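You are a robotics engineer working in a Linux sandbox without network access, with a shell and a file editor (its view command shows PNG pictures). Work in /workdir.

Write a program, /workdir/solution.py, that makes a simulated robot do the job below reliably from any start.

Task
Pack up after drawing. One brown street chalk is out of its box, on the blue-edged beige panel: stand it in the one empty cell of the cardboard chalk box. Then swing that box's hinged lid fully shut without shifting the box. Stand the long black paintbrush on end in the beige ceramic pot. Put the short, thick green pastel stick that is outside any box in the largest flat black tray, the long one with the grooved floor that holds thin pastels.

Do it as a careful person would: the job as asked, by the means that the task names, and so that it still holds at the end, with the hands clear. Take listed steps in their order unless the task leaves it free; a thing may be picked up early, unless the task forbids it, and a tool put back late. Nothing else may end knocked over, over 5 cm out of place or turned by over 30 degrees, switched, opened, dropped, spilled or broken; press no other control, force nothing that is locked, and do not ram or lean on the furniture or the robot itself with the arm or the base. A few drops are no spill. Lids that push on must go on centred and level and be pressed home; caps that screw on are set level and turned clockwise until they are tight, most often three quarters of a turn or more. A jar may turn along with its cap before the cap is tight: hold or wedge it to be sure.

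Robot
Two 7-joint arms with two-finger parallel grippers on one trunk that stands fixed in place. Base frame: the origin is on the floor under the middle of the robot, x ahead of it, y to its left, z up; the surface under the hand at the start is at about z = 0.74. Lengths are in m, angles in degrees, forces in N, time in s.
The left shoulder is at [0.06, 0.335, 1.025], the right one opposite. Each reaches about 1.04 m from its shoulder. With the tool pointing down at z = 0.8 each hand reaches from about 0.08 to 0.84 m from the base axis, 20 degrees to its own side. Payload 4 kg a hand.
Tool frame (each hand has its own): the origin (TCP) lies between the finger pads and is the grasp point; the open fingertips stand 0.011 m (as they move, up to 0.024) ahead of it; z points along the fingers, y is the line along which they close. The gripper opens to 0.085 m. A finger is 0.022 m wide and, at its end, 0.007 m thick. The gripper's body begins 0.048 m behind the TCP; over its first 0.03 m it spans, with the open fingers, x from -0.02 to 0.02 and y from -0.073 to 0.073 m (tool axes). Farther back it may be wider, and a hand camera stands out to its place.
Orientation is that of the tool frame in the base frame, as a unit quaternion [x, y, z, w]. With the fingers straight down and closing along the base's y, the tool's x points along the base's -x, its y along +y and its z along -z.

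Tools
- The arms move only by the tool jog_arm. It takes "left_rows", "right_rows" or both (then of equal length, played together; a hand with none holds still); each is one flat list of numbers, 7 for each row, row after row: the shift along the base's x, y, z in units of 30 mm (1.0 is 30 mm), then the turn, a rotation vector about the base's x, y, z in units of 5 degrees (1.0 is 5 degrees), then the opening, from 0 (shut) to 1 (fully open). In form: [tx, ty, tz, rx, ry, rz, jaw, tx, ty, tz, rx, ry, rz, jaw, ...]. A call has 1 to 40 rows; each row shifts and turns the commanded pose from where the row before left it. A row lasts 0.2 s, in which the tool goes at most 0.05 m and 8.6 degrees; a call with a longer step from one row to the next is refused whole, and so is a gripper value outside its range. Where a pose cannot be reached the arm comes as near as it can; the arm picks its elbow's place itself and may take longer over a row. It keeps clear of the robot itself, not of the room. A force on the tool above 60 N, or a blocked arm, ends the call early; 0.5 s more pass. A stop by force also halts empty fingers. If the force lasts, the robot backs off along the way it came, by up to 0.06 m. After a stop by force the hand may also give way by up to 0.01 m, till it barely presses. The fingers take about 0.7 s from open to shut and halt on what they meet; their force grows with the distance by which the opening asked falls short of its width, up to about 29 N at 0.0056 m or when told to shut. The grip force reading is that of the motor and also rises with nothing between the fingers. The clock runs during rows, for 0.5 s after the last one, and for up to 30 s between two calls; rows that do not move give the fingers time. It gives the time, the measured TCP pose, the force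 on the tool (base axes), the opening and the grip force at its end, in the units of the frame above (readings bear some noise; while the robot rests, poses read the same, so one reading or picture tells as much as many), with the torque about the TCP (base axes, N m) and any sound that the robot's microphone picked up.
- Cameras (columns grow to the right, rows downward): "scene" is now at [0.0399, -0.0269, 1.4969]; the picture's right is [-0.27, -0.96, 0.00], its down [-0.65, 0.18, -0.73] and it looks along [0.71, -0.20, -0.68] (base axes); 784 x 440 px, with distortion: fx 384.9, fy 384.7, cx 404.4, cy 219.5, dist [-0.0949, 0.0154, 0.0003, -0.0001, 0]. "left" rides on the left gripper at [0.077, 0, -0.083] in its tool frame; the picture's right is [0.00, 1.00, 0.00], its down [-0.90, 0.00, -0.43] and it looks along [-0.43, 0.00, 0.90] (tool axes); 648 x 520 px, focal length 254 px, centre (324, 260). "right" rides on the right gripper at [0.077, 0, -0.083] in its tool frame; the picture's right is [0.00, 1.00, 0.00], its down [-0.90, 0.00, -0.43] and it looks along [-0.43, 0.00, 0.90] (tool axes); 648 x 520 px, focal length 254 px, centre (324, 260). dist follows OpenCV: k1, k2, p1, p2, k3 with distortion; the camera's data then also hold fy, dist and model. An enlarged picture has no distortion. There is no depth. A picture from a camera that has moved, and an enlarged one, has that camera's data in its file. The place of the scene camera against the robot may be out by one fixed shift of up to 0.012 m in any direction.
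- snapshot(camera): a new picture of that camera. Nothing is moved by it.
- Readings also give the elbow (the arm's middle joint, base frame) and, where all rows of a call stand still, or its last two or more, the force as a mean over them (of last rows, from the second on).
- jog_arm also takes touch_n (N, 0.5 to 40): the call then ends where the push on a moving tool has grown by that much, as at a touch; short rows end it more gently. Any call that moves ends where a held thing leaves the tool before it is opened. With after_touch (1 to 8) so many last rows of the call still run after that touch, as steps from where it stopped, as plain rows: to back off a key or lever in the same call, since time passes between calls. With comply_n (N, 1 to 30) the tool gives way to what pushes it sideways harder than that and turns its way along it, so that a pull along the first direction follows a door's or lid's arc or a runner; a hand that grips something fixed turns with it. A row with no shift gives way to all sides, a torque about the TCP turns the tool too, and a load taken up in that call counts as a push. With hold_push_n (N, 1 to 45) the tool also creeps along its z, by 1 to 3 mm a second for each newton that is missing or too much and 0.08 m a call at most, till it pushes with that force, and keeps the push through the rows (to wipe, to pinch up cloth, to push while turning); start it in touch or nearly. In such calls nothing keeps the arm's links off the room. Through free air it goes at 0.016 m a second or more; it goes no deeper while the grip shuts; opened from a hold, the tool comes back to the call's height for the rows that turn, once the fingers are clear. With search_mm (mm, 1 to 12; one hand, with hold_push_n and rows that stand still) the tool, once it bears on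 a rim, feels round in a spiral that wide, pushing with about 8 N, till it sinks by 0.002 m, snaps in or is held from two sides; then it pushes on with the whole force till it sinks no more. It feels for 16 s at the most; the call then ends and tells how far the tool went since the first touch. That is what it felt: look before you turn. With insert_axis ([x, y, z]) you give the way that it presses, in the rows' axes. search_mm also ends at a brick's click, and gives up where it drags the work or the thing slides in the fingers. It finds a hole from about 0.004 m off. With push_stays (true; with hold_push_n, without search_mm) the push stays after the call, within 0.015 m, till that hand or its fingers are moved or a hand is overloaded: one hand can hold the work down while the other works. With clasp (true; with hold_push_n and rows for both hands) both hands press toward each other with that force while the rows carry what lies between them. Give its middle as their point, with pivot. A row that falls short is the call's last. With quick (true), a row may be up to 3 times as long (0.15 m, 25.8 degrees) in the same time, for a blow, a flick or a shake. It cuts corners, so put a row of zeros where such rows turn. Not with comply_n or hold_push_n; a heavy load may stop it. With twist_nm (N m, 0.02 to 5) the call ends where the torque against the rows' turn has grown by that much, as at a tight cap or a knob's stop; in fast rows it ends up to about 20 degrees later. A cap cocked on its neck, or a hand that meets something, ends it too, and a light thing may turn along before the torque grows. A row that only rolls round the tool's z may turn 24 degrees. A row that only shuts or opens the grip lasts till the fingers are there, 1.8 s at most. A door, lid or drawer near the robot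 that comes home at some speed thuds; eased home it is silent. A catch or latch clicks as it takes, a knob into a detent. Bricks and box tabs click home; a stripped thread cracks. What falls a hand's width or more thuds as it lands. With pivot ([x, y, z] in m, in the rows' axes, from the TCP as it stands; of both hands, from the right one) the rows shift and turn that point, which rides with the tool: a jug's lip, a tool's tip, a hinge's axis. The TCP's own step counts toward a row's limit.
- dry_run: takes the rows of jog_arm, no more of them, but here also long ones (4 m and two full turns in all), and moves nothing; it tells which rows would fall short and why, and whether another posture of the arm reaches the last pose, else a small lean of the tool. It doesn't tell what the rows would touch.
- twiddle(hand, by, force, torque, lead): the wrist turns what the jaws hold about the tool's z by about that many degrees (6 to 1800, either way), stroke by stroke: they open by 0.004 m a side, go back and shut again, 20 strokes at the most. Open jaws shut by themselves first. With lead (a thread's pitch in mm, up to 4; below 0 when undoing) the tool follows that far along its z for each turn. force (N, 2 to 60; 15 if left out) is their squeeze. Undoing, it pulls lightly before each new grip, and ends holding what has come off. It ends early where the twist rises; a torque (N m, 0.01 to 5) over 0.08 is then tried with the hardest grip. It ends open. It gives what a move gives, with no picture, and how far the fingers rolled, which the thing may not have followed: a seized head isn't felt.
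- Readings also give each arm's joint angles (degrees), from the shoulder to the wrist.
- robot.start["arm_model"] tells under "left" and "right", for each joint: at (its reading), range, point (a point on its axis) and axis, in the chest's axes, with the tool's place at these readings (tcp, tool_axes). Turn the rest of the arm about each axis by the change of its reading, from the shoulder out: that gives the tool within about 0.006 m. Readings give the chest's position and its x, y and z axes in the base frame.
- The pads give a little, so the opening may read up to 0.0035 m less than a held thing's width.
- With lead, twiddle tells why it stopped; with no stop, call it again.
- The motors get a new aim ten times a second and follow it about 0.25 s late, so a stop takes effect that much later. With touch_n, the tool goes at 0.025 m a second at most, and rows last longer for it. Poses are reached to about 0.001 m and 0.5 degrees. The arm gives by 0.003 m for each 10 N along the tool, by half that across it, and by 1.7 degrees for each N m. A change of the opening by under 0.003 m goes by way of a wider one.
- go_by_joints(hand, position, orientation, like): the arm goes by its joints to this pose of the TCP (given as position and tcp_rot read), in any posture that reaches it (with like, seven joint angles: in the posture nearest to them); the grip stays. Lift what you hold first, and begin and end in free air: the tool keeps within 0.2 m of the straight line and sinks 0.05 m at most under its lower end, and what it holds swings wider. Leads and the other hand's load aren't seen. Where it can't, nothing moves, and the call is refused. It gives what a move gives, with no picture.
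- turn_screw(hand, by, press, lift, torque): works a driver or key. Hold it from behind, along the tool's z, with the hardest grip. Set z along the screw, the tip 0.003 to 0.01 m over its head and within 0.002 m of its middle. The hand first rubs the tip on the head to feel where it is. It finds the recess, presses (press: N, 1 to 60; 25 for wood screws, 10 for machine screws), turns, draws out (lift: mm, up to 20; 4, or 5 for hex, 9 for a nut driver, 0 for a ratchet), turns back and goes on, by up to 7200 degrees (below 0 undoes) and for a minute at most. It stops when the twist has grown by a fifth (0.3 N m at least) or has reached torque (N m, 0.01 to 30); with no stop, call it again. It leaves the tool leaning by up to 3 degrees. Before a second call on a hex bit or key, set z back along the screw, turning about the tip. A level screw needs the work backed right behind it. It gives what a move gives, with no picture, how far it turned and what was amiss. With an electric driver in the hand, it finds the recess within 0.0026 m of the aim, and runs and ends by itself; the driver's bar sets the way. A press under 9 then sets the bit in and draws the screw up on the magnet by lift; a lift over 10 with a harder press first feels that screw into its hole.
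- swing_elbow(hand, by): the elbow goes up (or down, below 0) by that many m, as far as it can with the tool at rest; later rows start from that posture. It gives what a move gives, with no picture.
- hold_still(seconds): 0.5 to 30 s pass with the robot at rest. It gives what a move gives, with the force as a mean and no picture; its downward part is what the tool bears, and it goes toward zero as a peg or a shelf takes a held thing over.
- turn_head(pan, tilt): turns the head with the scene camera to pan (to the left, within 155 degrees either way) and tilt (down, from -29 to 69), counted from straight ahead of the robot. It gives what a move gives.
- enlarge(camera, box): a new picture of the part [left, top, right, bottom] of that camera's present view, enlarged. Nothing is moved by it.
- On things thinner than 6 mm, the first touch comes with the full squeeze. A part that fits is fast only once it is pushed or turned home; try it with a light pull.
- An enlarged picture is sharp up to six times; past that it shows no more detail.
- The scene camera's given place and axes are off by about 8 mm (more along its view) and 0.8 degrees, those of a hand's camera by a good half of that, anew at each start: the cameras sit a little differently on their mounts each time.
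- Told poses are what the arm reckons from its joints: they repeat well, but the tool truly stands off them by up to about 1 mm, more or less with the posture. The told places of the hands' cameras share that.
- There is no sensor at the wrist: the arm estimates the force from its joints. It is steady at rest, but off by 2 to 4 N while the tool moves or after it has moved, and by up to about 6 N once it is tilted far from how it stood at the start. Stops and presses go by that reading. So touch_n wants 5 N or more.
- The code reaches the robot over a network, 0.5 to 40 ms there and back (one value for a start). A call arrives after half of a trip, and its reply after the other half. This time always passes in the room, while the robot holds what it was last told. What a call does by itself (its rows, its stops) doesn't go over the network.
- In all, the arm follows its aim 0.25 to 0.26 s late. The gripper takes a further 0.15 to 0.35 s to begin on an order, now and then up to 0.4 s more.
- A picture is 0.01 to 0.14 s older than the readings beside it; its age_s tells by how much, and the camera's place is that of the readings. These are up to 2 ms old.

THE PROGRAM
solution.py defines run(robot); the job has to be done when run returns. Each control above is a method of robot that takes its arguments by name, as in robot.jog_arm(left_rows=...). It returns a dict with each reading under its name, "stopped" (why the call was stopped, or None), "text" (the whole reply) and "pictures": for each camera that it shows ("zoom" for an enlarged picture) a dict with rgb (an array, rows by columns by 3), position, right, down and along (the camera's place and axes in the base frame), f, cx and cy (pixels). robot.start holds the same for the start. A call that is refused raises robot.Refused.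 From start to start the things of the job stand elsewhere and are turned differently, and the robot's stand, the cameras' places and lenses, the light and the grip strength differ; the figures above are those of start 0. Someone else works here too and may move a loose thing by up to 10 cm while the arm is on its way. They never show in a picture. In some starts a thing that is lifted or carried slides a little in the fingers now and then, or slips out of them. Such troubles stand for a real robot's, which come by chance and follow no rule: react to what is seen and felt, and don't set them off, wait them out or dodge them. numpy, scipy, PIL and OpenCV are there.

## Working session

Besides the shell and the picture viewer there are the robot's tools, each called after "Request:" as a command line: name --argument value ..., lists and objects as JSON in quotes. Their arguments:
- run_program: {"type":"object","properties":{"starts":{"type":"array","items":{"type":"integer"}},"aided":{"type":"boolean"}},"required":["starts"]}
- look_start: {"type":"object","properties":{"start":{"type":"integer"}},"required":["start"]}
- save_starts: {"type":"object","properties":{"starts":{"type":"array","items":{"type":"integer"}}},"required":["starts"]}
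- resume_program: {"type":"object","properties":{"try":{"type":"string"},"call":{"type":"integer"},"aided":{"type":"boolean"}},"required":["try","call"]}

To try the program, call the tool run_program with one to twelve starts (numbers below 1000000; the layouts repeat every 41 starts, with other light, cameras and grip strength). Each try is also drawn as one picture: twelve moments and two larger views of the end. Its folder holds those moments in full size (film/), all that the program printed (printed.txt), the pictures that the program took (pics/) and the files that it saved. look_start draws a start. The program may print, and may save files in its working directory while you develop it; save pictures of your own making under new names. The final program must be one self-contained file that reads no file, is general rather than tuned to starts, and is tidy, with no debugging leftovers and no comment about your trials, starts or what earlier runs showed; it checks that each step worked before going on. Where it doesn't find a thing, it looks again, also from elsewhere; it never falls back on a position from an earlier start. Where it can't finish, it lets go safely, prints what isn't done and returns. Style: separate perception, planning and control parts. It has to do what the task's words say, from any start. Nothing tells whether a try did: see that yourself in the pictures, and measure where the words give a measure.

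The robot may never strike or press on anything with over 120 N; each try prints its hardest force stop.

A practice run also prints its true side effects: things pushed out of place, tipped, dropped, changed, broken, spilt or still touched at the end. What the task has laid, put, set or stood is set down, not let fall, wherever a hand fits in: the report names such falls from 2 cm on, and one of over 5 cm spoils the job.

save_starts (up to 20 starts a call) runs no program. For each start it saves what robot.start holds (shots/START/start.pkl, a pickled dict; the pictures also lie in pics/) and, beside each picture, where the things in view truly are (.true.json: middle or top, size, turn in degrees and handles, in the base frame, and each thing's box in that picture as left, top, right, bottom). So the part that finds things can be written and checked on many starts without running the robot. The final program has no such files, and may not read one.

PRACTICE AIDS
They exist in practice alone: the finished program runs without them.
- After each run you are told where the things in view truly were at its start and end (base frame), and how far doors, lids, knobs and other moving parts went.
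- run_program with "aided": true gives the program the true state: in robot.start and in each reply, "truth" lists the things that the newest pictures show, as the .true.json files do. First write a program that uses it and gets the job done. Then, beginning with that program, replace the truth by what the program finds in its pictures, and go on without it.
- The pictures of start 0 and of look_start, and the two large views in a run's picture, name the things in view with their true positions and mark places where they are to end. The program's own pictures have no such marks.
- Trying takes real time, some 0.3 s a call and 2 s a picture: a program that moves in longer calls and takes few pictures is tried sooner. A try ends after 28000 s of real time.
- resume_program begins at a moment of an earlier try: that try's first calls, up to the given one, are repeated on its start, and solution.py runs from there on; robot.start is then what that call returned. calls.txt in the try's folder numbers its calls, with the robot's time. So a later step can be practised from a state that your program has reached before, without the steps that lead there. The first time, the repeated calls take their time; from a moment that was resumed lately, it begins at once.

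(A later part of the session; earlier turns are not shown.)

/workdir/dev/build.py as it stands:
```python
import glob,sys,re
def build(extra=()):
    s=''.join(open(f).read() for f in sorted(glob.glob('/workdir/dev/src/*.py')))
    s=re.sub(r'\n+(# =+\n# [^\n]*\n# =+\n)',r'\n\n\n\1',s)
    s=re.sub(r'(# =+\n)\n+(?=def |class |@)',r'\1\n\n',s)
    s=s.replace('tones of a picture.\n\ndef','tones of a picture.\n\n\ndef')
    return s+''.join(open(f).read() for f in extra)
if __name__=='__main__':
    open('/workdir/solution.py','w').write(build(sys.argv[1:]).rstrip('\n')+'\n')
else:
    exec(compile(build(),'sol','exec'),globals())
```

```bash
cd /workdir/dev/src; cat 40_control.py 50_task.py
```

```text
# ======================================================================================
# Control
# ======================================================================================

ROW_SHIFT, ROW_TURN, ROWS_PER_CALL = 0.03, 5.0, 40
GUARD_FORCE, TOUCH_FORCE = 8.0, 5.0


class Failed(Exception):
    """A step did not work; the message tells what was seen or felt."""


class Rig:
    """The link to the robot, with its newest readings."""

    def __init__(self, robot):
        self.robot, self.readings = robot, robot.start
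        chest = Pose.of(robot.start["chest position"], robot.start["chest axes"])
        self.arms = [Arm(self, side, Chain(robot.start["arm_model"][side], chest)) for side in ("left", "right")]

    def command(self, name, **arguments):
        """Runs one control and tells why it stopped early, if it did."""
        try:
            self.readings = getattr(self.robot, name)(**arguments)
        except self.robot.Refused as refusal:
            raise Failed(f"{name} was refused: {refusal}") from refusal
        return self.readings["stopped"]

    def wait(self, seconds):
        self.command("hold_still", seconds=seconds)


class Camera:
    """One of the robot's cameras, with what has been learnt of its errors and its colours."""

    def __init__(self, rig, name, arm=None):
        self.rig, self.name, self.arm = rig, name, arm
        self.told = View.of(rig.robot.start["pictures"][name])
        self.mount = arm.pose.inverse() @ self.told.camera if arm else None
        self.fix, self.desk = Pose(np.zeros(3), np.eye(3)), None

    def corrected(self, view):
        return replace(view, camera=view.camera @ self.fix, desk=self.desk)

    def steady(self):
        """Lets a hand come to rest, so that its readings tell where its camera is."""
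        if self.arm:
            self.rig.wait(0.5)
            self.told = replace(self.told, camera=self.arm.pose @ self.mount)

    def whole(self):
        self.steady()
        view = View.of(self.rig.robot.snapshot(camera=self.name)["pictures"][self.name])
        self.told = replace(view, camera=self.told.camera) if self.arm else view
        return self.corrected(self.told)

    def close_up(self, points):
        """An enlarged picture of the part of the view that holds the points."""
        self.steady()
        size = np.array(self.told.rgb.shape[1::-1], float)
        pixels = np.clip(self.corrected(self.told).project(points), 0, size)
        low, high = pixels.min(0), pixels.max(0)
        half = size / 2 * np.clip(((high - low) / size).max(), 1 / 6, 1)
        middle = np.clip((low + high) / 2, half, size - half)
        box = [int(round(edge)) for edge in (*(middle - half), *(middle + half))]
        view = View.of(self.rig.robot.enlarge(camera=self.name, box=box)["pictures"]["zoom"])
        return self.corrected(replace(view, camera=self.told.camera) if self.arm else view)

    def close_up_around(self, point, reach):
        return self.close_up(point + reach * np.array([level(heading) for heading in range(0, 360, 45)]))

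    def adopt(self, true_pose):
        """Learns the camera's error from its true pose at the newest picture."""
        self.fix = self.told.camera.inverse() @ true_pose


class Arm:
    def __init__(self, rig, side, chain):
        self.rig, self.side, self.chain = rig, side, chain
        self.jaw = min(self.width / FULL_OPENING, 1.0)

    def reading(self, name):
        return np.array(self.rig.readings[f"{self.side}_{name}"], float)

    @property
    def pose(self):
        return Pose(self.reading("position"), Rotation.from_quat(self.reading("tcp_rot")).as_matrix())

    @property
    def joints(self):
        return self.reading("joint angles")

    @property
    def width(self):
        return float(self.reading("width"))

    def jog(self, rows, **options):
        numbers = [float(number) for row in rows for number in (*row, self.jaw)]
        return self.rig.command("jog_arm", **{f"{self.side}_rows": numbers}, **options)

    def follow(self, poses, touch=None):
        """Goes through poses, one a row. With `touch` (N), tells whether a touch ended the move or held it back."""
        options = {"touch_n": touch} if touch else {}
        poses = list(poses)
        while poses:
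            rows, last = [], self.pose
            while poses and len(rows) < ROWS_PER_CALL:
                step = between(last, poses[0], 0.045, 8.0)
                rows.append([*(step[0].p - last.p) / ROW_SHIFT, *turn_vector(step[0].R @ last.R.T) / ROW_TURN])
                last = step[0] if len(step) > 1 else poses.pop(0)
            stopped = self.jog(rows, **options)
            distance, angle = self.pose.gap_to(last)
            if touch and ("as much as was asked" in stopped if stopped else distance > 0.006):
                return True
            if stopped or distance > 0.012 or angle > 4:
                raise Failed(stopped or f"the {self.side} hand fell short by {distance:.3f} m and {angle:.0f} degrees")
        return False

    def line(self, pose, step=0.03, touch=None):
        return self.follow(between(self.pose, pose, step), touch)

    def settle(self, pose, slack=0.0004, tries=4):
        """Edges the tool sideways until it stands within `slack` of the pose, as seen from above."""
        for _ in range(tries):
            miss = (pose.p - self.pose.p) * [1, 1, 0]
            if np.linalg.norm(miss) <= slack:
                break
            self.jog([[*0.7 * miss / ROW_SHIFT, 0, 0, 0]])

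    def set_opening(self, opening):
        self.jaw = float(np.clip(opening / FULL_OPENING, 0, 1))
        self.jog([[0] * 6] * 4)

    def take_posture(self, pose, joints):
        """Goes to a pose by the joints; if the arm finds no way into this posture, into the nearest easy one."""
        go = partial(self.rig.command, "go_by_joints", hand=self.side, position=pose.p.tolist(),
                     orientation=Rotation.from_matrix(pose.R).as_quat().tolist())
        try:
            stopped = go(like=joints.tolist())
        except Failed:
            nearest = min(self.chain.postures(pose), key=lambda other: np.linalg.norm(other - self.joints))
            stopped = go(like=nearest.tolist())
        if stopped or self.pose.gap_to(pose)[0] > 0.01:
            raise Failed(stopped or f"the {self.side} hand did not arrive")


@dataclass
class Load:
    """A rod in a hand."""
    arm: Arm
    held: Rod       # in the tool's frame
    home: Pose      # where the tool was when it took the rod


class Mover:
    """Moves one arm at a time clear of the scene, and keeps track of what it holds."""

    def __init__(self, rig, scene):
        self.rig, self.scene = rig, scene
        self.load = None

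    def router(self, arm, slack=False):
        return Router(arm.chain, Relief(self.scene.box, self.scene.columns()), slack)

    def body(self, arm):
        points = hand_points(arm.width)
        return np.vstack([points, load_points(self.load.held)]) if self.load else points

    def rise(self, arm):
        start = arm.pose
        if start.p[2] < ENTRY_Z - 0.01:
            arm.follow([arm.chain.drawn_in(pose, max(EASY_REACH, arm.chain.reach(start) - (pose.p[2] - start.p[2]) / 5))
                        for pose in between(start, start.raised(ENTRY_Z - start.p[2]))])

    def park(self, arms):
        for arm in arms:
            pose = parking_pose(arm.chain)
            if arm.pose.gap_to(pose)[0] > 0.02:
                self.rise(arm)
                arm.take_posture(pose, arm.chain.postures(pose)[0])

    def enter(self, arm, entry, joints, opening=None):
        """Brings the arm into a posture high above the desk, with the other arm out of the way."""
        self.park(other for other in self.rig.arms if other is not arm)
        self.rise(arm)
        if opening is not None and abs(arm.width - opening) > 0.003:
            arm.set_opening(opening)
        arm.take_posture(entry, joints)

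    def travel(self, arm, pose):
        found = self.router(arm, slack=True).route(arm.joints, arm.pose, [pose], self.body(arm))
        if found is None:
            raise Failed(f"there is no clear way for the {arm.side} hand")
        arm.follow(found[0])

    def come_down(self, arm, poses, opening=None):
        """Comes from above to one of the poses; an early one is taken unless it strains the arm."""
        router, body = self.router(arm), self.body(arm) if opening is None else hand_points(opening)
        ways = [(strain + 0.1 * rank, pose, joints)
                for rank, pose in enumerate(poses) for _, joints, strain in router.ways_in(pose, body)]
        if not ways:
            raise Failed(f"the {arm.side} hand can't get where it is needed")
        _, pose, joints = min(ways, key=lambda way: way[0])
        self.enter(arm, router.entry(pose), joints, opening)
        self.travel(arm, pose)

    def carry(self, goal):
        arm, shun = self.load.arm, self.scene.spots_to_shun()
        for slack in (False, True):
            found = self.router(arm, slack).carry(arm.joints, arm.pose, goal, self.body(arm), shun)
            if found:
                arm.follow(found[0])
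                return
        self.come_down(arm, [goal])

    def reach_down(self, arm, pose, leeway):
        """Lowers empty fingers to a pose; tells whether they came within `leeway` of it, and notes the place if not."""
        if arm.line(pose, 0.005, GUARD_FORCE):
            if arm.pose.p[2] > pose.p[2] + leeway:
                self.scene.snags += (fingertips(pose, arm.width),)
                return False
            arm.line(arm.pose.raised(0.0012))
        return True

    def pick_up(self, arm, rod, grasp):
        arm.set_opening(0)
        if not -0.009 < arm.width - grasp.width(rod) < 0.006:
            raise Failed(f"the fingers shut to {arm.width:.4f} m, not to {grasp.width(rod):.4f} m")
        self.load, self.scene.snags = Load(arm, grasp.held(rod, arm.pose), arm.pose), ()
        lifts = (self.router(arm, slack).lifted(arm.pose, self.body(arm)) for slack in (False, True))
        arm.line(next(filter(None, lifts), arm.pose.raised(0.035)), 0.012)

    def rake(self, arm, rake):
        """Draws a rod over the desk with the fingertips, no farther than it goes lightly."""
        self.enter(arm, rake.entry, rake.entry_joints, 0.0)
        self.travel(arm, backed_off(rake.low))
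        if self.reach_down(arm, rake.low, 0.007):
            arm.line(arm.pose.moved(rake.stroke), 0.004, GUARD_FORCE)
            arm.line(arm.pose.moved(-0.003 * unit(rake.stroke)))
            self.scene.snags = ()
        arm.line(backed_off(arm.pose), 0.012)

    def release(self):
        arm, self.load = self.load.arm, None
        arm.set_opening(arm.width + 0.012)

    def lower(self, goal, leeway):
        """Lowers the load from just above a goal until it rests; a touch more than `leeway` above the goal fails."""
        arm = self.load.arm
        for _ in range(3):
            if not arm.line(goal.raised(0.008), 0.005, GUARD_FORCE):
                arm.line(goal.raised(-0.008), 0.0015, TOUCH_FORCE)
            if arm.pose.p[2] < goal.p[2] + leeway:
                return
            arm.line(arm.pose.raised(0.01), 0.005)
        raise Failed("the load met something on its way down")

    def set_down(self, goal):
        """Lays the load down and lifts the hand off it. Gives the rod as it should lie now."""
        arm = self.load.arm
        self.carry(self.router(arm).above(goal, 0.03))
        self.lower(goal, 0.015)
        rod = self.load.held.carried(goal)
        self.release()
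        arm.line(self.router(arm).above(arm.pose, 0.04), 0.012)
        return rod

    def free_hands(self):
        """Lays a load back where it was taken, or else on what is under it, and opens empty fingers."""
        if self.load and self.load.arm.width > 0.003:
            arm = self.load.arm
            try:
                arm.line(self.router(arm).above(arm.pose, 0.06), 0.012)
                self.set_down(self.load.home)
            except Failed:
                if self.load:
                    arm.line(arm.pose.raised(DESK_Z - arm.pose.p[2]), 0.005, TOUCH_FORCE)
                    self.release()
        self.load = None
        for arm in self.rig.arms:
            if arm.jaw == 0:
                arm.set_opening(arm.width + 0.012)


# ======================================================================================
# The task
# ======================================================================================

ATTEMPTS = 5
UNREADABLE = (ValueError, IndexError, cv2.error)    # what a picture that shows nothing of use may raise


class Job:
    def __init__(self, robot):
        self.rig, self.scene = Rig(robot), Scene()
        self.eyes, self.mover = Eyes(self.rig, self.scene), Mover(self.rig, self.scene)

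    def nearest_arm(self, point):
        return min(self.rig.arms, key=lambda arm: np.linalg.norm(point - arm.chain.shoulder))

    # Finding and taking things

    def look_round(self):
        self.mover.park(self.rig.arms)
        if self.eyes.head.desk is None:
            self.eyes.face_desk()
        self.eyes.survey()

    def ready_camera(self, arm):
        """Calibrates a hand's camera before its first use."""
        if self.eyes.hands[arm].desk is not None:
            return
        for spot in backdrops(self.scene, arm.chain):
            self.mover.come_down(arm, facing(arm.chain, spot, 0.0, 0.12, (65, 80)), FULL_OPENING)
            if self.eyes.calibrate(arm):
                return
        raise Failed(f"the {arm.side} hand's camera doesn't show the fingertips clearly")

    def search(self, name, seek):
        """Seeks a thing with the head's camera, then with the hands' from several places."""
        found = seek(self.eyes.head)
        for arm in self.rig.arms:
            for point in lookouts(arm.chain):
                if found is None:
                    self.ready_camera(arm)
                    self.mover.come_down(arm, facing(arm.chain, point, 0.0, 0.0, (65, 80)), FULL_OPENING)
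                    found = seek(self.eyes.hands[arm])
        if found is None:
            raise Failed(f"the {name} isn't found")
        return found

    def find_rod(self, kind):
        return self.search(kind.name, lambda camera: seek_rod(camera, kind, self.scene.box))

    def fetch(self, arm, kind, rod, grasps, goals, plunge=0.0):
        """Takes a lying rod in a way that leads to one of the goals, and gives that goal.

        A rod that can't be taken so where it lies is first laid on the bare desk, or else raked clear.
        """
        for _ in range(ATTEMPTS + 2):
            carrier, plan = arm, plan_transfer(self.mover.router(arm), self.scene, rod, grasps, goals, plunge)
            direct = plan is not None
            if not direct:
                carrier, plan = self.plan_detour(arm, kind, rod, min(grasps, key=lambda grasp: grasp.cost))
            if isinstance(plan, Rake):
                self.mover.rake(carrier, plan)
                self.look_round()
                rod = self.find_rod(kind)
                continue
            rod, arrived = self.home_in(carrier, kind, rod, plan)
            if arrived:
                self.mover.pick_up(carrier, rod, plan.grasp)
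                if direct:
                    return plan.goal
                rod = self.mover.set_down(plan.goal)
                rod = self.look_at_rod(carrier, kind, kind.lying(rod.centre, heading_of(rod.axis), DESK_Z))
        raise Failed(f"the {kind.name} doesn't stay where it can be taken")

    def plan_detour(self, arm, kind, rod, last_grasp):
        """Gives a hand and its plan to bring the rod to a place where it is easier to take.

        Carrying it there is preferred to raking it, unless the fingers have found their way down blocked.
        """
        relay = partial(plan_relay, rests=desk_rests(self.scene, self.mover.router(arm), rod, last_grasp))
        planners = (plan_rake, relay) if len(self.scene.snags) > 1 else (relay, plan_rake)
        carriers = sorted(self.rig.arms, key=lambda other: other is not arm)
        for slack, planner, carrier in itertools.product((False, True), planners, carriers):
            plan = planner(self.mover.router(carrier, slack), self.scene, rod)
            if plan:
                return carrier, plan
        raise Failed(f"neither hand can take the {kind.name} where it lies")

    def look_at_rod(self, arm, kind, guess):
        rod = rod_near(self.eyes.hands[arm].whole(), kind, guess, self.scene.box)
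        if rod is None:
            raise Failed(f"the {kind.name} is no longer where it was seen")
        return rod

    def home_in(self, arm, kind, rod, transfer):
        """Brings the open fingers round a rod, looking on the way.

        Gives the rod as last seen and whether the fingers are round it; they aren't if it lies too far from the plan.
        """
        grasp, planned = transfer.grasp, transfer.grasp.pose(rod)
        router = self.mover.router(arm, slack=True)
        self.ready_camera(arm)
        self.mover.enter(arm, transfer.entry, transfer.entry_joints, grasp.opening(rod))
        for height in (0.12, 0.035, 0.035, 0.035):
            aimed = grasp.pose(rod)
            self.mover.travel(arm, router.above(aimed, height))
            rod = self.look_at_rod(arm, kind, rod)
            pose = grasp.pose(rod)
            if not (pose.is_near(planned, 0.02, 15) and with_room(router, self.scene, rod, [grasp])):
                break
            if height < 0.1 and pose.is_near(aimed, 0.005, 5):
                if self.straddle(arm, kind, rod, pose):
                    return rod, True
                arm.line(router.above(pose, height), 0.012)
        return rod, False

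    def straddle(self, arm, kind, rod, pose):
        """Lowers the open fingers round a rod; tells whether they got down and it is still there."""
        if not self.mover.reach_down(arm, pose, 0.004):
            return False
        seen = measure_lying(self.eyes.hands[arm].whole(), kind, rod)
        return seen is None or np.linalg.norm(seen.centre - rod.centre) < 0.01

    # The chalk

    def stand_chalk(self):
        scene = self.scene
        scene.box = self.search("open chalk box", seek_box)
        arm = self.nearest_arm(scene.box.middle)
        chalk = self.find_rod(CHALK)
        self.ready_camera(arm)
        self.mover.come_down(arm, box_viewing_poses(scene.box), FULL_OPENING)
        self.eyes.inspect_box(arm)
        self.fetch(arm, CHALK, chalk, standing_grasps(),
                   lambda grasp, rod: [(chalk_over_cell(scene.box, grasp.held(rod), 0.04), 0.0)], plunge=0.09)
        load = self.mover.load
        self.mover.carry(chalk_over_cell(scene.box, load.held, 0.04))
        for _ in range(ATTEMPTS):
            self.hover_over_cell(load)
            if self.insert_chalk(arm, scene.box, load.held.towards(UP)):
                self.mover.release()
                arm.line(arm.pose.raised(0.09), 0.012)
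                return
            arm.line(arm.pose.raised(0.04), 0.012)
        raise Failed("the chalk doesn't go into its cell")

    def hover_over_cell(self, load):
        """Brings the chalk's foot just over the empty cell, measuring until the aim holds."""
        arm = load.arm
        for _ in range(ATTEMPTS):
            load.held = self.eyes.chalk_at_box(arm, load.held)
            hover = chalk_over_cell(self.scene.box, load.held, 0.01)
            if arm.pose.is_near(hover, 0.004, 2):
                return
            arm.line(hover, 0.012, GUARD_FORCE)
        raise Failed("the chalk doesn't keep still over its cell")

    def insert_chalk(self, arm, box, held):
        """Lowers the chalk into the cell until the fingers meet its neighbours; tells whether it went in."""
        def foot():
            return (box.pose.inverse() @ arm.pose).apply(held.at(held.length / 2)) - [*box.cell_xy(*box.empty_cell), 0]

        def shift_to(x, y):
            arm.settle(arm.pose.moved(box.pose.R @ ([x, y, 0] - foot() * [1, 1, 0])))

        def sinks_to(z, step):
            return not arm.line(arm.pose.raised(z - foot()[2]), step, TOUCH_FORCE)

        inward = -np.sign(box.cell_xy(*box.empty_cell)[1])
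        arm.line(chalk_over_cell(box, held, 0.004), 0.004)
        shift_to(0, 0.0008 * inward)
        if not sinks_to(DIVIDER_Z + 0.004, 0.0012):
            return False
        for x, y in ((0, -0.0003), (0, -0.0013), (0.0012, -0.0003), (-0.0012, -0.0003), (0, 0.0008)):
            shift_to(x, y * inward)
            if sinks_to(DIVIDER_Z - 0.009, 0.0008):
                sinks_to(BOX_FLOOR_Z + 0.01, 0.002)
                return True
            arm.line(arm.pose.raised(0.005), 0.002)
        return False

    # The lid

    def shut_lid(self):
        """Hooks the shut fingers behind the lid, follows its arc and eases it home."""
        box = self.scene.box
        arm = self.nearest_arm(box.middle)
        self.mover.come_down(arm, lid_poses(box, [box.lid_angle], 0.04, 0.17), 0.0)
        if arm.line(lid_poses(box, [box.lid_angle], 0.04)[0], 0.012, GUARD_FORCE):
            raise Failed("the hand met something behind the lid")
        if arm.follow(lid_poses(box, np.arange(box.lid_angle, 6, -3.0)), GUARD_FORCE):
            raise Failed("the lid is held up on its way")
        arm.line(lid_poses(box, [0], -0.002)[0], 0.0008, TOUCH_FORCE)

    # The brush

    def stand_brush(self):
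        scene = self.scene
        scene.brush_top, scene.pot = None, self.search("pot", seek_pot)
        arm = self.nearest_arm(scene.pot)
        brush = self.find_rod(BRUSH)
        self.ready_camera(arm)
        self.mover.come_down(arm, facing(arm.chain, scene.pot, 0.1, 0.125, (50, 40)), FULL_OPENING)
        self.eyes.measure_pot(arm)
        ahead = heading_of(scene.pot - arm.chain.shoulder)
        hover = self.fetch(arm, BRUSH, brush, brush_grasps(),
                           lambda grasp, rod: brush_over_pot(scene.pot, grasp.held(rod), ahead), BRUSH_DROP)
        load = self.mover.load
        goal = brush_in_pot(self.hover_over_pot(load, hover), load.held)
        self.mover.lower(goal, 0.02)
        self.mover.release()
        scene.brush_top = load.held.carried(goal).at(0.05)
        arm.line(arm.pose.moved(-0.08 * arm.pose.R[:, 2]), 0.015)

    def hover_over_pot(self, load, hover):
        """Brings the brush's foot over the pot, measuring both until the aim holds. Gives that aim."""
        arm, scene = load.arm, self.scene
        self.mover.carry(hover)
        for _ in range(ATTEMPTS):
            if not self.eyes.brush_at_pot(load):
                arm.line(hover.moved(0.11 * unit((arm.chain.shoulder - hover.p) * [1, 1, 0])), 0.015)
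                if not self.eyes.brush_at_pot(load):
                    raise Failed("the pot and the brush's foot aren't both seen")
            last, router = hover, self.mover.router(arm)
            aims = [(pose, cost) for pose, cost in brush_over_pot(scene.pot, load.held, heading_of(hover.R[:, 2]))
                    if router.fits(pose, self.mover.body(arm))]
            if not aims:
                raise Failed("the pot is out of reach as the brush is held")
            hover = min(aims, key=lambda item: item[1])[0]
            arm.line(hover, 0.015)
            if hover.is_near(last, 0.006, 3):
                return hover
        raise Failed("the brush doesn't keep still over the pot")

    # The pastel stick

    def put_stick(self):
        scene = self.scene
        shoulders = [arm.chain.shoulder for arm in self.rig.arms]
        stick = self.find_rod(STICK)
        scene.tray_spot = self.search("tray's empty part", lambda camera: seek_tray_spot(camera, shoulders))
        arm, rests = self.nearest_arm(scene.tray_spot.middle), tray_rests(scene.tray_spot)
        self.mover.set_down(self.fetch(arm, STICK, stick, fetching_grasps(stick),
                                       lambda grasp, rod: lay_down_poses(grasp, rod, rests)))

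    # Running the steps

    def attempt(self, name, action):
        """Runs an action and gives its result; if it fails, tells why and gives None."""
        try:
            return action()
        except (Failed, *UNREADABLE) as trouble:
            print(f"{name}: {trouble}")
            return None

    def achieve(self, name, step, check):
        """Tries a step until the cameras show it done; tells whether they did."""
        for _ in range(ATTEMPTS):
            for action in (step, self.mover.free_hands, self.look_round):
                self.attempt(name, action)
            if self.attempt(name, check):
                return True
        print(f"Not done: {name}")
        return False

    def run(self):
        self.attempt("look round", self.look_round)
        if self.achieve("stand the chalk in its box", self.stand_chalk, self.eyes.box_is_full):
            self.achieve("shut the lid", self.shut_lid, self.eyes.lid_is_shut)
        else:
            print("Not done: shut the lid")
        self.achieve("stand the brush in the pot", self.stand_brush, self.eyes.brush_is_in_pot)
        self.achieve("put the green stick in the tray", self.put_stick, self.eyes.stick_is_in_tray)


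def run(robot):
    Job(robot).run()
```

```bash
cd /workdir/runs; ls 044_start226 044_start226/film | head -50; sed -n 130,145p 044_start226/calls.txt | cut -c1-200; cat 044_start226/printed.txt | head
```

```text
044_start226:
00_start_scene.pkl
01_start_right.pkl
02_start_left.pkl
03_start_scene.pkl
04_survey_scene.pkl
05_seek_box_scene.pkl
06_seek_box_sceneZ.pkl
07_seek_rod_scene.pkl
08_seek_rod_sceneZ.pkl
09_calibrate_left.pkl
100_pot_near_sceneZ.pkl
101_seek_rod_scene.pkl
102_seek_rod_sceneZ.pkl
103_seek_rod_sceneZ.pkl
104_seek_rod_sceneZ.pkl
105_seek_rod_left.pkl
106_seek_rod_leftZ.pkl
107_seek_rod_leftZ.pkl
108_seek_rod_leftZ.pkl
109_seek_rod_leftZ.pkl
10_inspect_box_leftZ.pkl
110_seek_rod_left.pkl
111_seek_rod_leftZ.pkl
112_seek_rod_leftZ.pkl
113_seek_rod_right.pkl
114_seek_rod_rightZ.pkl
115_seek_rod_rightZ.pkl
116_seek_rod_rightZ.pkl
117_seek_rod_right.pkl
118_seek_rod_rightZ.pkl
119_seek_rod_rightZ.pkl
11_inspect_box_sceneZ.pkl
120_seek_rod_rightZ.pkl
121_seek_rod_rightZ.pkl
122_survey_scene.pkl
123_brush_is_in_pot_sceneZ.pkl
124_seek_rod_scene.pkl
125_seek_rod_sceneZ.pkl
126_seek_tray_spot_scene.pkl
127_seek_tray_spot_sceneZ.pkl
128_seek_tray_spot_sceneZ.pkl
129_seek_tray_spot_sceneZ.pkl
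12_look_at_rod_left.pkl
130_seek_tray_spot_sceneZ.pkl
131_seek_tray_spot_sceneZ.pkl
132_look_at_rod_right.pkl
133_look_at_rod_right.pkl
134_straddle_right.pkl
135_survey_scene.pkl
130 281.4 s jog_arm
131 282.4 s hold_still
132 282.5 s snapshot
133 286.8 s jog_arm
134 287.9 s hold_still
135 287.9 s snapshot
136 290.8 s jog_arm
137 292.0 s jog_arm
138 298.0 s jog_arm
139 299.8 s jog_arm
140 300.7 s jog_arm
141 305.2 s go_by_joints
142 305.2 s snapshot
143 306.2 s enlarge
144 306.3 s snapshot
145 306.6 s enlarge
stand the brush in the pot: the brush is no longer where it was seen
stand the brush in the pot: stopped in row 25 (right hand): the held thing left the tool; the commanded pose is now the measured one
stand the brush in the pot: the brush isn't found
stand the brush in the pot: the brush isn't found
stand the brush in the pot: the brush isn't found
Not done: stand the brush in the pot
robot time 598.9 calls 331 pictures 137
```

```bash
cd /workdir/runs; ls 044_start226 | grep -v pkl; ls 044_start226 | grep "^4[4-9]_\|^5[0-9]_"; grep -n "c13[6-9]\|c14[0-2]" 044_start226/log.txt | cut -c1-220 | head -40
```

```text
calls.txt
film
film.png
log.txt
pics
printed.txt
solution.py
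44_look_at_rod_right.pkl
45_look_at_rod_right.pkl
46_straddle_right.pkl
47_survey_scene.pkl
48_brush_is_in_pot_sceneZ.pkl
49_seek_pot_scene.pkl
50_pot_near_sceneZ.pkl
51_seek_rod_scene.pkl
52_seek_rod_sceneZ.pkl
53_seek_rod_sceneZ.pkl
54_seek_rod_sceneZ.pkl
55_seek_rod_left.pkl
56_seek_rod_leftZ.pkl
57_seek_rod_leftZ.pkl
58_seek_rod_leftZ.pkl
59_seek_rod_leftZ.pkl
140:[292 c137 p47]   pick_up -> None 
141:[298 c138 p47]   STOP stopped in row 25 (right hand): the held thing left the tool; the commanded pose is now the measured one
142:[298 c138 p47]   SOUND ['heard: thud']
143:[298 c138 p47]   stand_brush FAILED stopped in row 25 (right hand): the held thing left the tool; the commanded pose is now the measured one
144:[305 c142 p47]   TRUE bristle brush [1.059, -0.154, 0.769] 138.0 164 
145:[305 c142 p47]   TRUE pencil pot [0.972, -0.206, 0.788] -9.0 0 
146:[305 c142 p48]  survey -> None 
```

View /workdir/runs/044_start226/film.png

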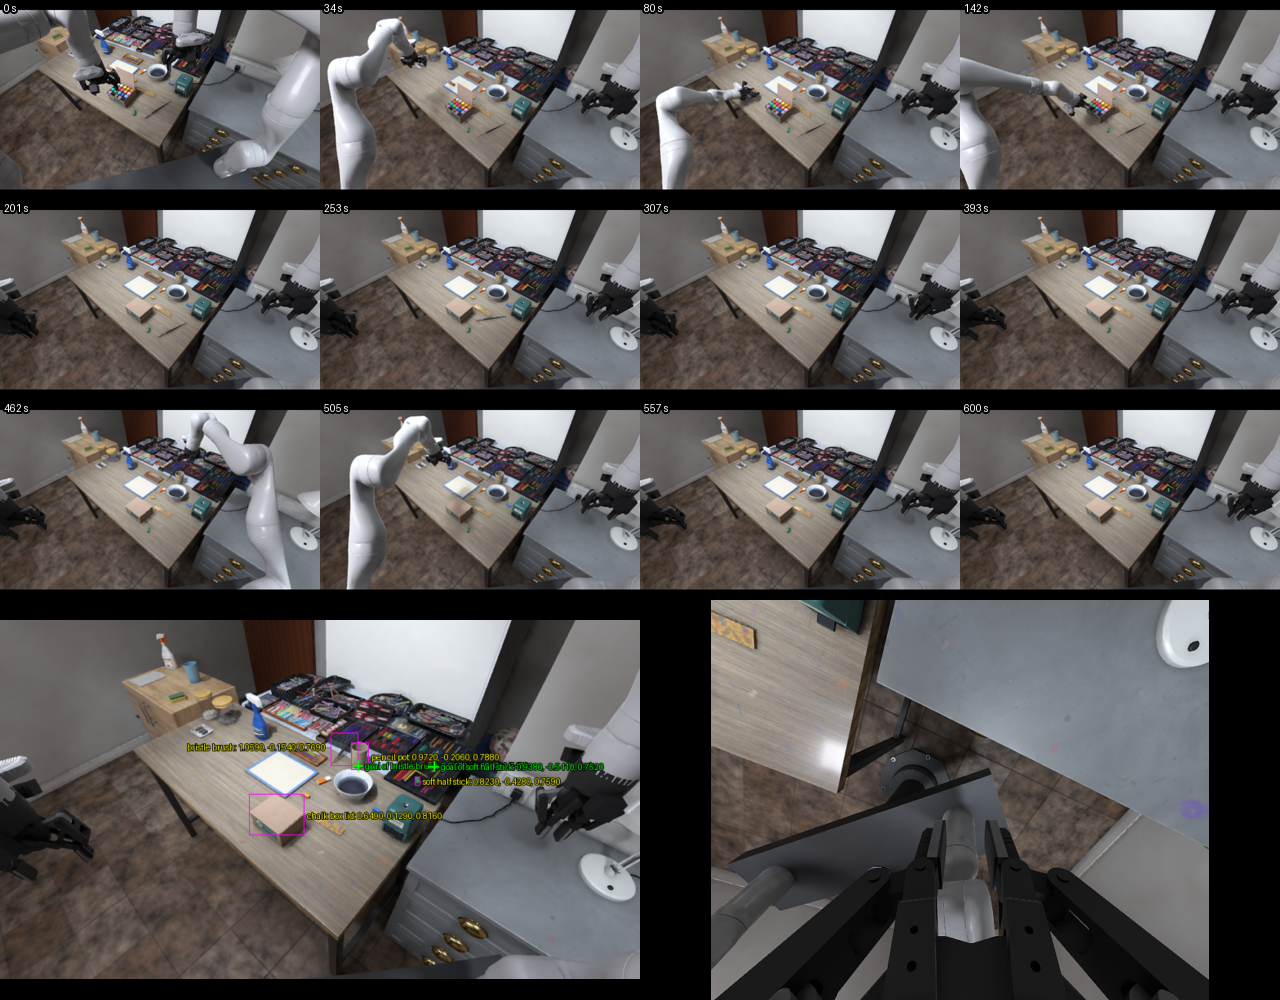

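```bash
cd /workdir/dev; python3 build.py; cd ..; wc -l solution.py; awk 'length>120' solution.py | wc -l; python3 -m pyflakes solution.py 2>&1 | head; python3 - <<'E'
import ast,re,collections
src=open('/workdir/solution.py').read()
t=ast.parse(src)
names=[]
for n in ast.walk(t):
    if isinstance(n,(ast.FunctionDef,ast.ClassDef)): names.append(n.name)
for n in t.body:
    if isinstance(n,ast.Assign):
        for x in ast.walk(n.targets[0]):
            if isinstance(x,ast.Name): names.append(x.id)
    if isinstance(n,(ast.Import,ast.ImportFrom)):
        for a in n.names: names.append(a.asname or a.name)
for n in set(names):
    c=len(re.findall(r'\b'+re.escape(n)+r'\b',src))
    if c<2: print('unused',n)
print([w for w in ('open(','truth','pickle','spy','imwrite','start0','trial','debug') if w in src])
E
grep -n "print(" solution.py; cat dev/src/45_eyes.py
```

```text
2357 solution.py
0
python3.13: No module named pyflakes
unused __matmul__
[]
2333:            print(f"{name}: {trouble}")
2343:        print(f"Not done: {name}")
2351:            print("Not done: shut the lid")

# ======================================================================================
# Looking: which pictures to take, and what to read from them
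# ======================================================================================

def seek_box(camera):
    """The open box anywhere in a camera's view, or None."""
    rough = find_open_box(camera.whole(), DESK_GRID)
    fit = rough and measure_box(camera.close_up(rough.corners(0.03)), rough, [1e-4] * 3 + [0.3] * 3)
    return fit and fit[1]


def seek_pot(camera):
    """The middle of the pot's rim anywhere in a camera's view, or None."""
    rough = find_pot(camera.whole(), DESK_GRID)
    return None if rough is None else pot_near(camera, rough)


def pot_near(camera, guess):
    return find_pot(camera.close_up_around(guess, 0.14), Grid.around(guess, 0.16, 0.001))


def seek_rod(camera, kind, box):
    """A rod of this kind that lies in the open anywhere in a camera's view, or None."""
    view = camera.whole()
    allowed = open_ground(view) & beside_box(view, box, DESK_GRID, DESK_Z + kind.radius)
    for guess in lying_candidates(view, kind, DESK_GRID, DESK_Z, allowed):
        floor = floor_under(view, guess.centre) if kind is CHALK else DESK_Z
        close = camera.close_up_around(guess.centre, kind.length / 2 + 0.04)
        rod = measure_lying(close, kind, kind.lying(guess.centre, heading_of(guess.axis), floor))
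        if rod:
            return rod
    return None


def rod_near(view, kind, guess, box):
    """The rod where it was last seen or as far from there as it may have been moved, or None."""
    rod = measure_lying(view, kind, guess)
    if rod is None:
        grid = Grid.around(guess.centre, kind.length / 2 + 0.14, 0.002)
        others = lying_candidates(view, kind, grid, guess.foot_z, beside_box(view, box, grid, guess.centre[2]))
        rod = next(filter(None, (measure_lying(view, kind, other) for other in others)), None)
    if kind is BRUSH:
        return rod or (guess if brush_end_shows(view, guess) else None)
    if rod and kind is CHALK:
        rod = measure_chalk(view, rod) or rod
    return rod and rod.towards(guess.axis)


def seek_tray_spot(camera, shoulders):
    """The roomiest empty part of the grooved tray that is in reach, or None."""
    def distance(point):
        return min(np.linalg.norm((point - shoulder)[:2]) for shoulder in shoulders)

    def spot_near(point):
        return find_tray_spot(camera.close_up_around(point, 0.14), point)

    spots = [spot_near(point) for point in tray_candidates(camera.whole()) if distance(point) < 0.95]
    spots = [spot for spot in spots if distance(spot.middle) < 0.9 and spot.room > 0.015]
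    best = spots and spot_near(max(spots, key=lambda spot: spot.room).middle)
    return best if best and best.room > 0.02 else None


class Eyes:
    """The three cameras, and the looks that keep them in agreement with each other and with the hands."""

    def __init__(self, rig, scene):
        self.rig, self.scene = rig, scene
        self.head = Camera(rig, "scene")
        self.hands = {arm: Camera(rig, arm.side, arm) for arm in rig.arms}

    def face_desk(self):
        way = DESK_GRID.points(DESK_Z).mean((0, 1)) - self.head.told.camera.p
        self.rig.command("turn_head", pan=float(heading_of(way)), tilt=float(angle_between(way, way * [1, 1, 0])))
        self.head.desk = desk_colour(self.head.whole(), DESK_GRID.points(DESK_Z)[::5, ::5].reshape(-1, 3))

    def survey(self):
        """Notes the bare parts of the desk and the tall things on it."""
        view = self.head.whole()
        self.scene.clutter = ~bare_desk(view)
        places = {"pot": find_pot(view, DESK_GRID), "bowl": find_bowl(view), "sharpener": find_sharpener(view)}
        for name, place in places.items():
            if place is not None:
                setattr(self.scene, name, place)

    def calibrate(self, arm):
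        """Learns a hand camera's true place from the open fingertips over the bare desk; tells whether it could."""
        camera = self.hands[arm]
        view = camera.whole()
        fitted, share = fit_camera_to_fingers(view, arm.pose)
        if share > 0.7:
            points = DESK_GRID.points(DESK_Z)[~self.scene.clutter][::7]
            camera.adopt(fitted.camera)
            camera.desk = desk_colour(fitted, points[np.linalg.norm((points - arm.pose.p)[:, :2], axis=1) < 0.25])
        return share > 0.7

    def box_from_both(self, arm, points, blockers):
        """Measures the box from a hand and makes the head agree with that. Gives both views and the box."""
        fit = measure_box(self.hands[arm].close_up(points), self.scene.box, [0.001] * 3 + [0.3] * 3, blockers)
        if fit is None:
            raise Failed(f"the {arm.side} hand's camera doesn't show the open box")
        near, box = fit
        fit = measure_box(self.head.close_up(points), box, SCENE_CAMERA_SPREAD, blockers)
        if fit is None:
            raise Failed("the head's camera doesn't show the open box")
        far = replace(fit[0], camera=box.pose @ fit[1].pose.inverse() @ fit[0].camera)
        self.head.adopt(far.camera)
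        return near, far, box

    def inspect_box(self, arm):
        """Measures the box and finds its empty cell."""
        near, far, box = self.box_from_both(arm, self.scene.box.corners(0.025), finger_blockers(arm.pose, arm.width))
        empty = empty_cells([near, far], box)
        if len(empty) != 1:
            raise Failed(f"the box shows {len(empty)} empty cells")
        self.scene.box = replace(box, empty_cell=empty[0])

    def chalk_at_box(self, arm, held):
        """Measures the box and, against it, the chalk in the hand. Gives the chalk in the tool's frame."""
        chalk = held.carried(arm.pose)
        points = np.vstack([self.scene.box.corners(0.008), chalk.surface()])
        near, far, self.scene.box = self.box_from_both(arm, points, [chalk, *finger_blockers(arm.pose, arm.width)])
        chalk, share = fit_chalk([near, far], chalk, [0.005] * 3 + [6] * 3, (0.008, 0.005, 0.003, 0.002, 0.0012, 0.001))
        if share < 0.45:
            raise Failed("the chalk isn't seen clearly in the hand")
        return chalk.carried(arm.pose.inverse())

    def box_from_head(self):
        box = self.scene.box
        lid = box.lid_point(np.array([-0.6, 0.6]) * BOX_WIDTH, LID_LENGTH + 0.01, box.lid_angle)
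        return self.head.close_up(np.vstack([box.corners(0.02), lid]))

    def box_is_full(self):
        """Also notes how far the lid stands open."""
        fit = self.scene.box and measure_box(self.box_from_head(), self.scene.box, [1e-4] * 3 + [0.01] * 3)
        if fit is None:
            return False
        view, box = fit
        self.scene.box = replace(box, lid_angle=measure_lid(view, box, np.arange(80.0, 120.0))[0])
        return not empty_cells([view], box)

    def lid_is_shut(self):
        view, box = self.box_from_head(), self.scene.box
        angle, clarity = measure_lid(view, box, np.arange(0.0, 30.0))
        shut = angle < 3 and clarity > 0.3 and len(empty_cells([view], box)) > len(Box.cells()) - 3
        if shut:
            self.scene.box = replace(box, lid_angle=0.0)
        return shut

    def measure_pot(self, arm):
        """Measures the pot from a hand and makes the head agree with that."""
        pot = pot_near(self.hands[arm], self.scene.pot)
        if pot is None:
            raise Failed(f"the {arm.side} hand's camera doesn't show the pot")
        self.scene.pot, from_head = pot, pot_near(self.head, pot)
        if from_head is not None:
            self.head.adopt(self.head.corrected(self.head.told).camera.moved(pot - from_head))

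    def brush_at_pot(self, load):
        """Measures the brush in the hand and the pot under it; tells whether both are seen."""
        foot = load.arm.pose.apply(load.held.at(BRUSH_FOOT))
        held = measure_held_brush(self.hands[load.arm].close_up_around(foot, 0.07), load.arm.pose, load.held)
        pot = pot_near(self.head, self.scene.pot)
        if held is None or pot is None:
            return False
        load.held, self.scene.pot = held, pot
        return True

    def brush_is_in_pot(self):
        if self.scene.pot is None:
            return False
        view = self.head.close_up_around(self.scene.pot, 0.08)
        pot = find_pot(view, Grid.around(self.scene.pot, 0.06, 0.001))
        return black_in_pot(view, self.scene.pot if pot is None else pot) > 0.03

    def stick_is_in_tray(self):
        spot = self.scene.tray_spot
        if spot is None:
            return False
        view, grid = self.head.close_up_around(spot.middle, 0.1), Grid.around(spot.middle, 0.08, 0.001)
        return any(measure_lying(view, STICK, guess) for guess in lying_candidates(view, STICK, grid, TRAY_FLOOR_Z))
```

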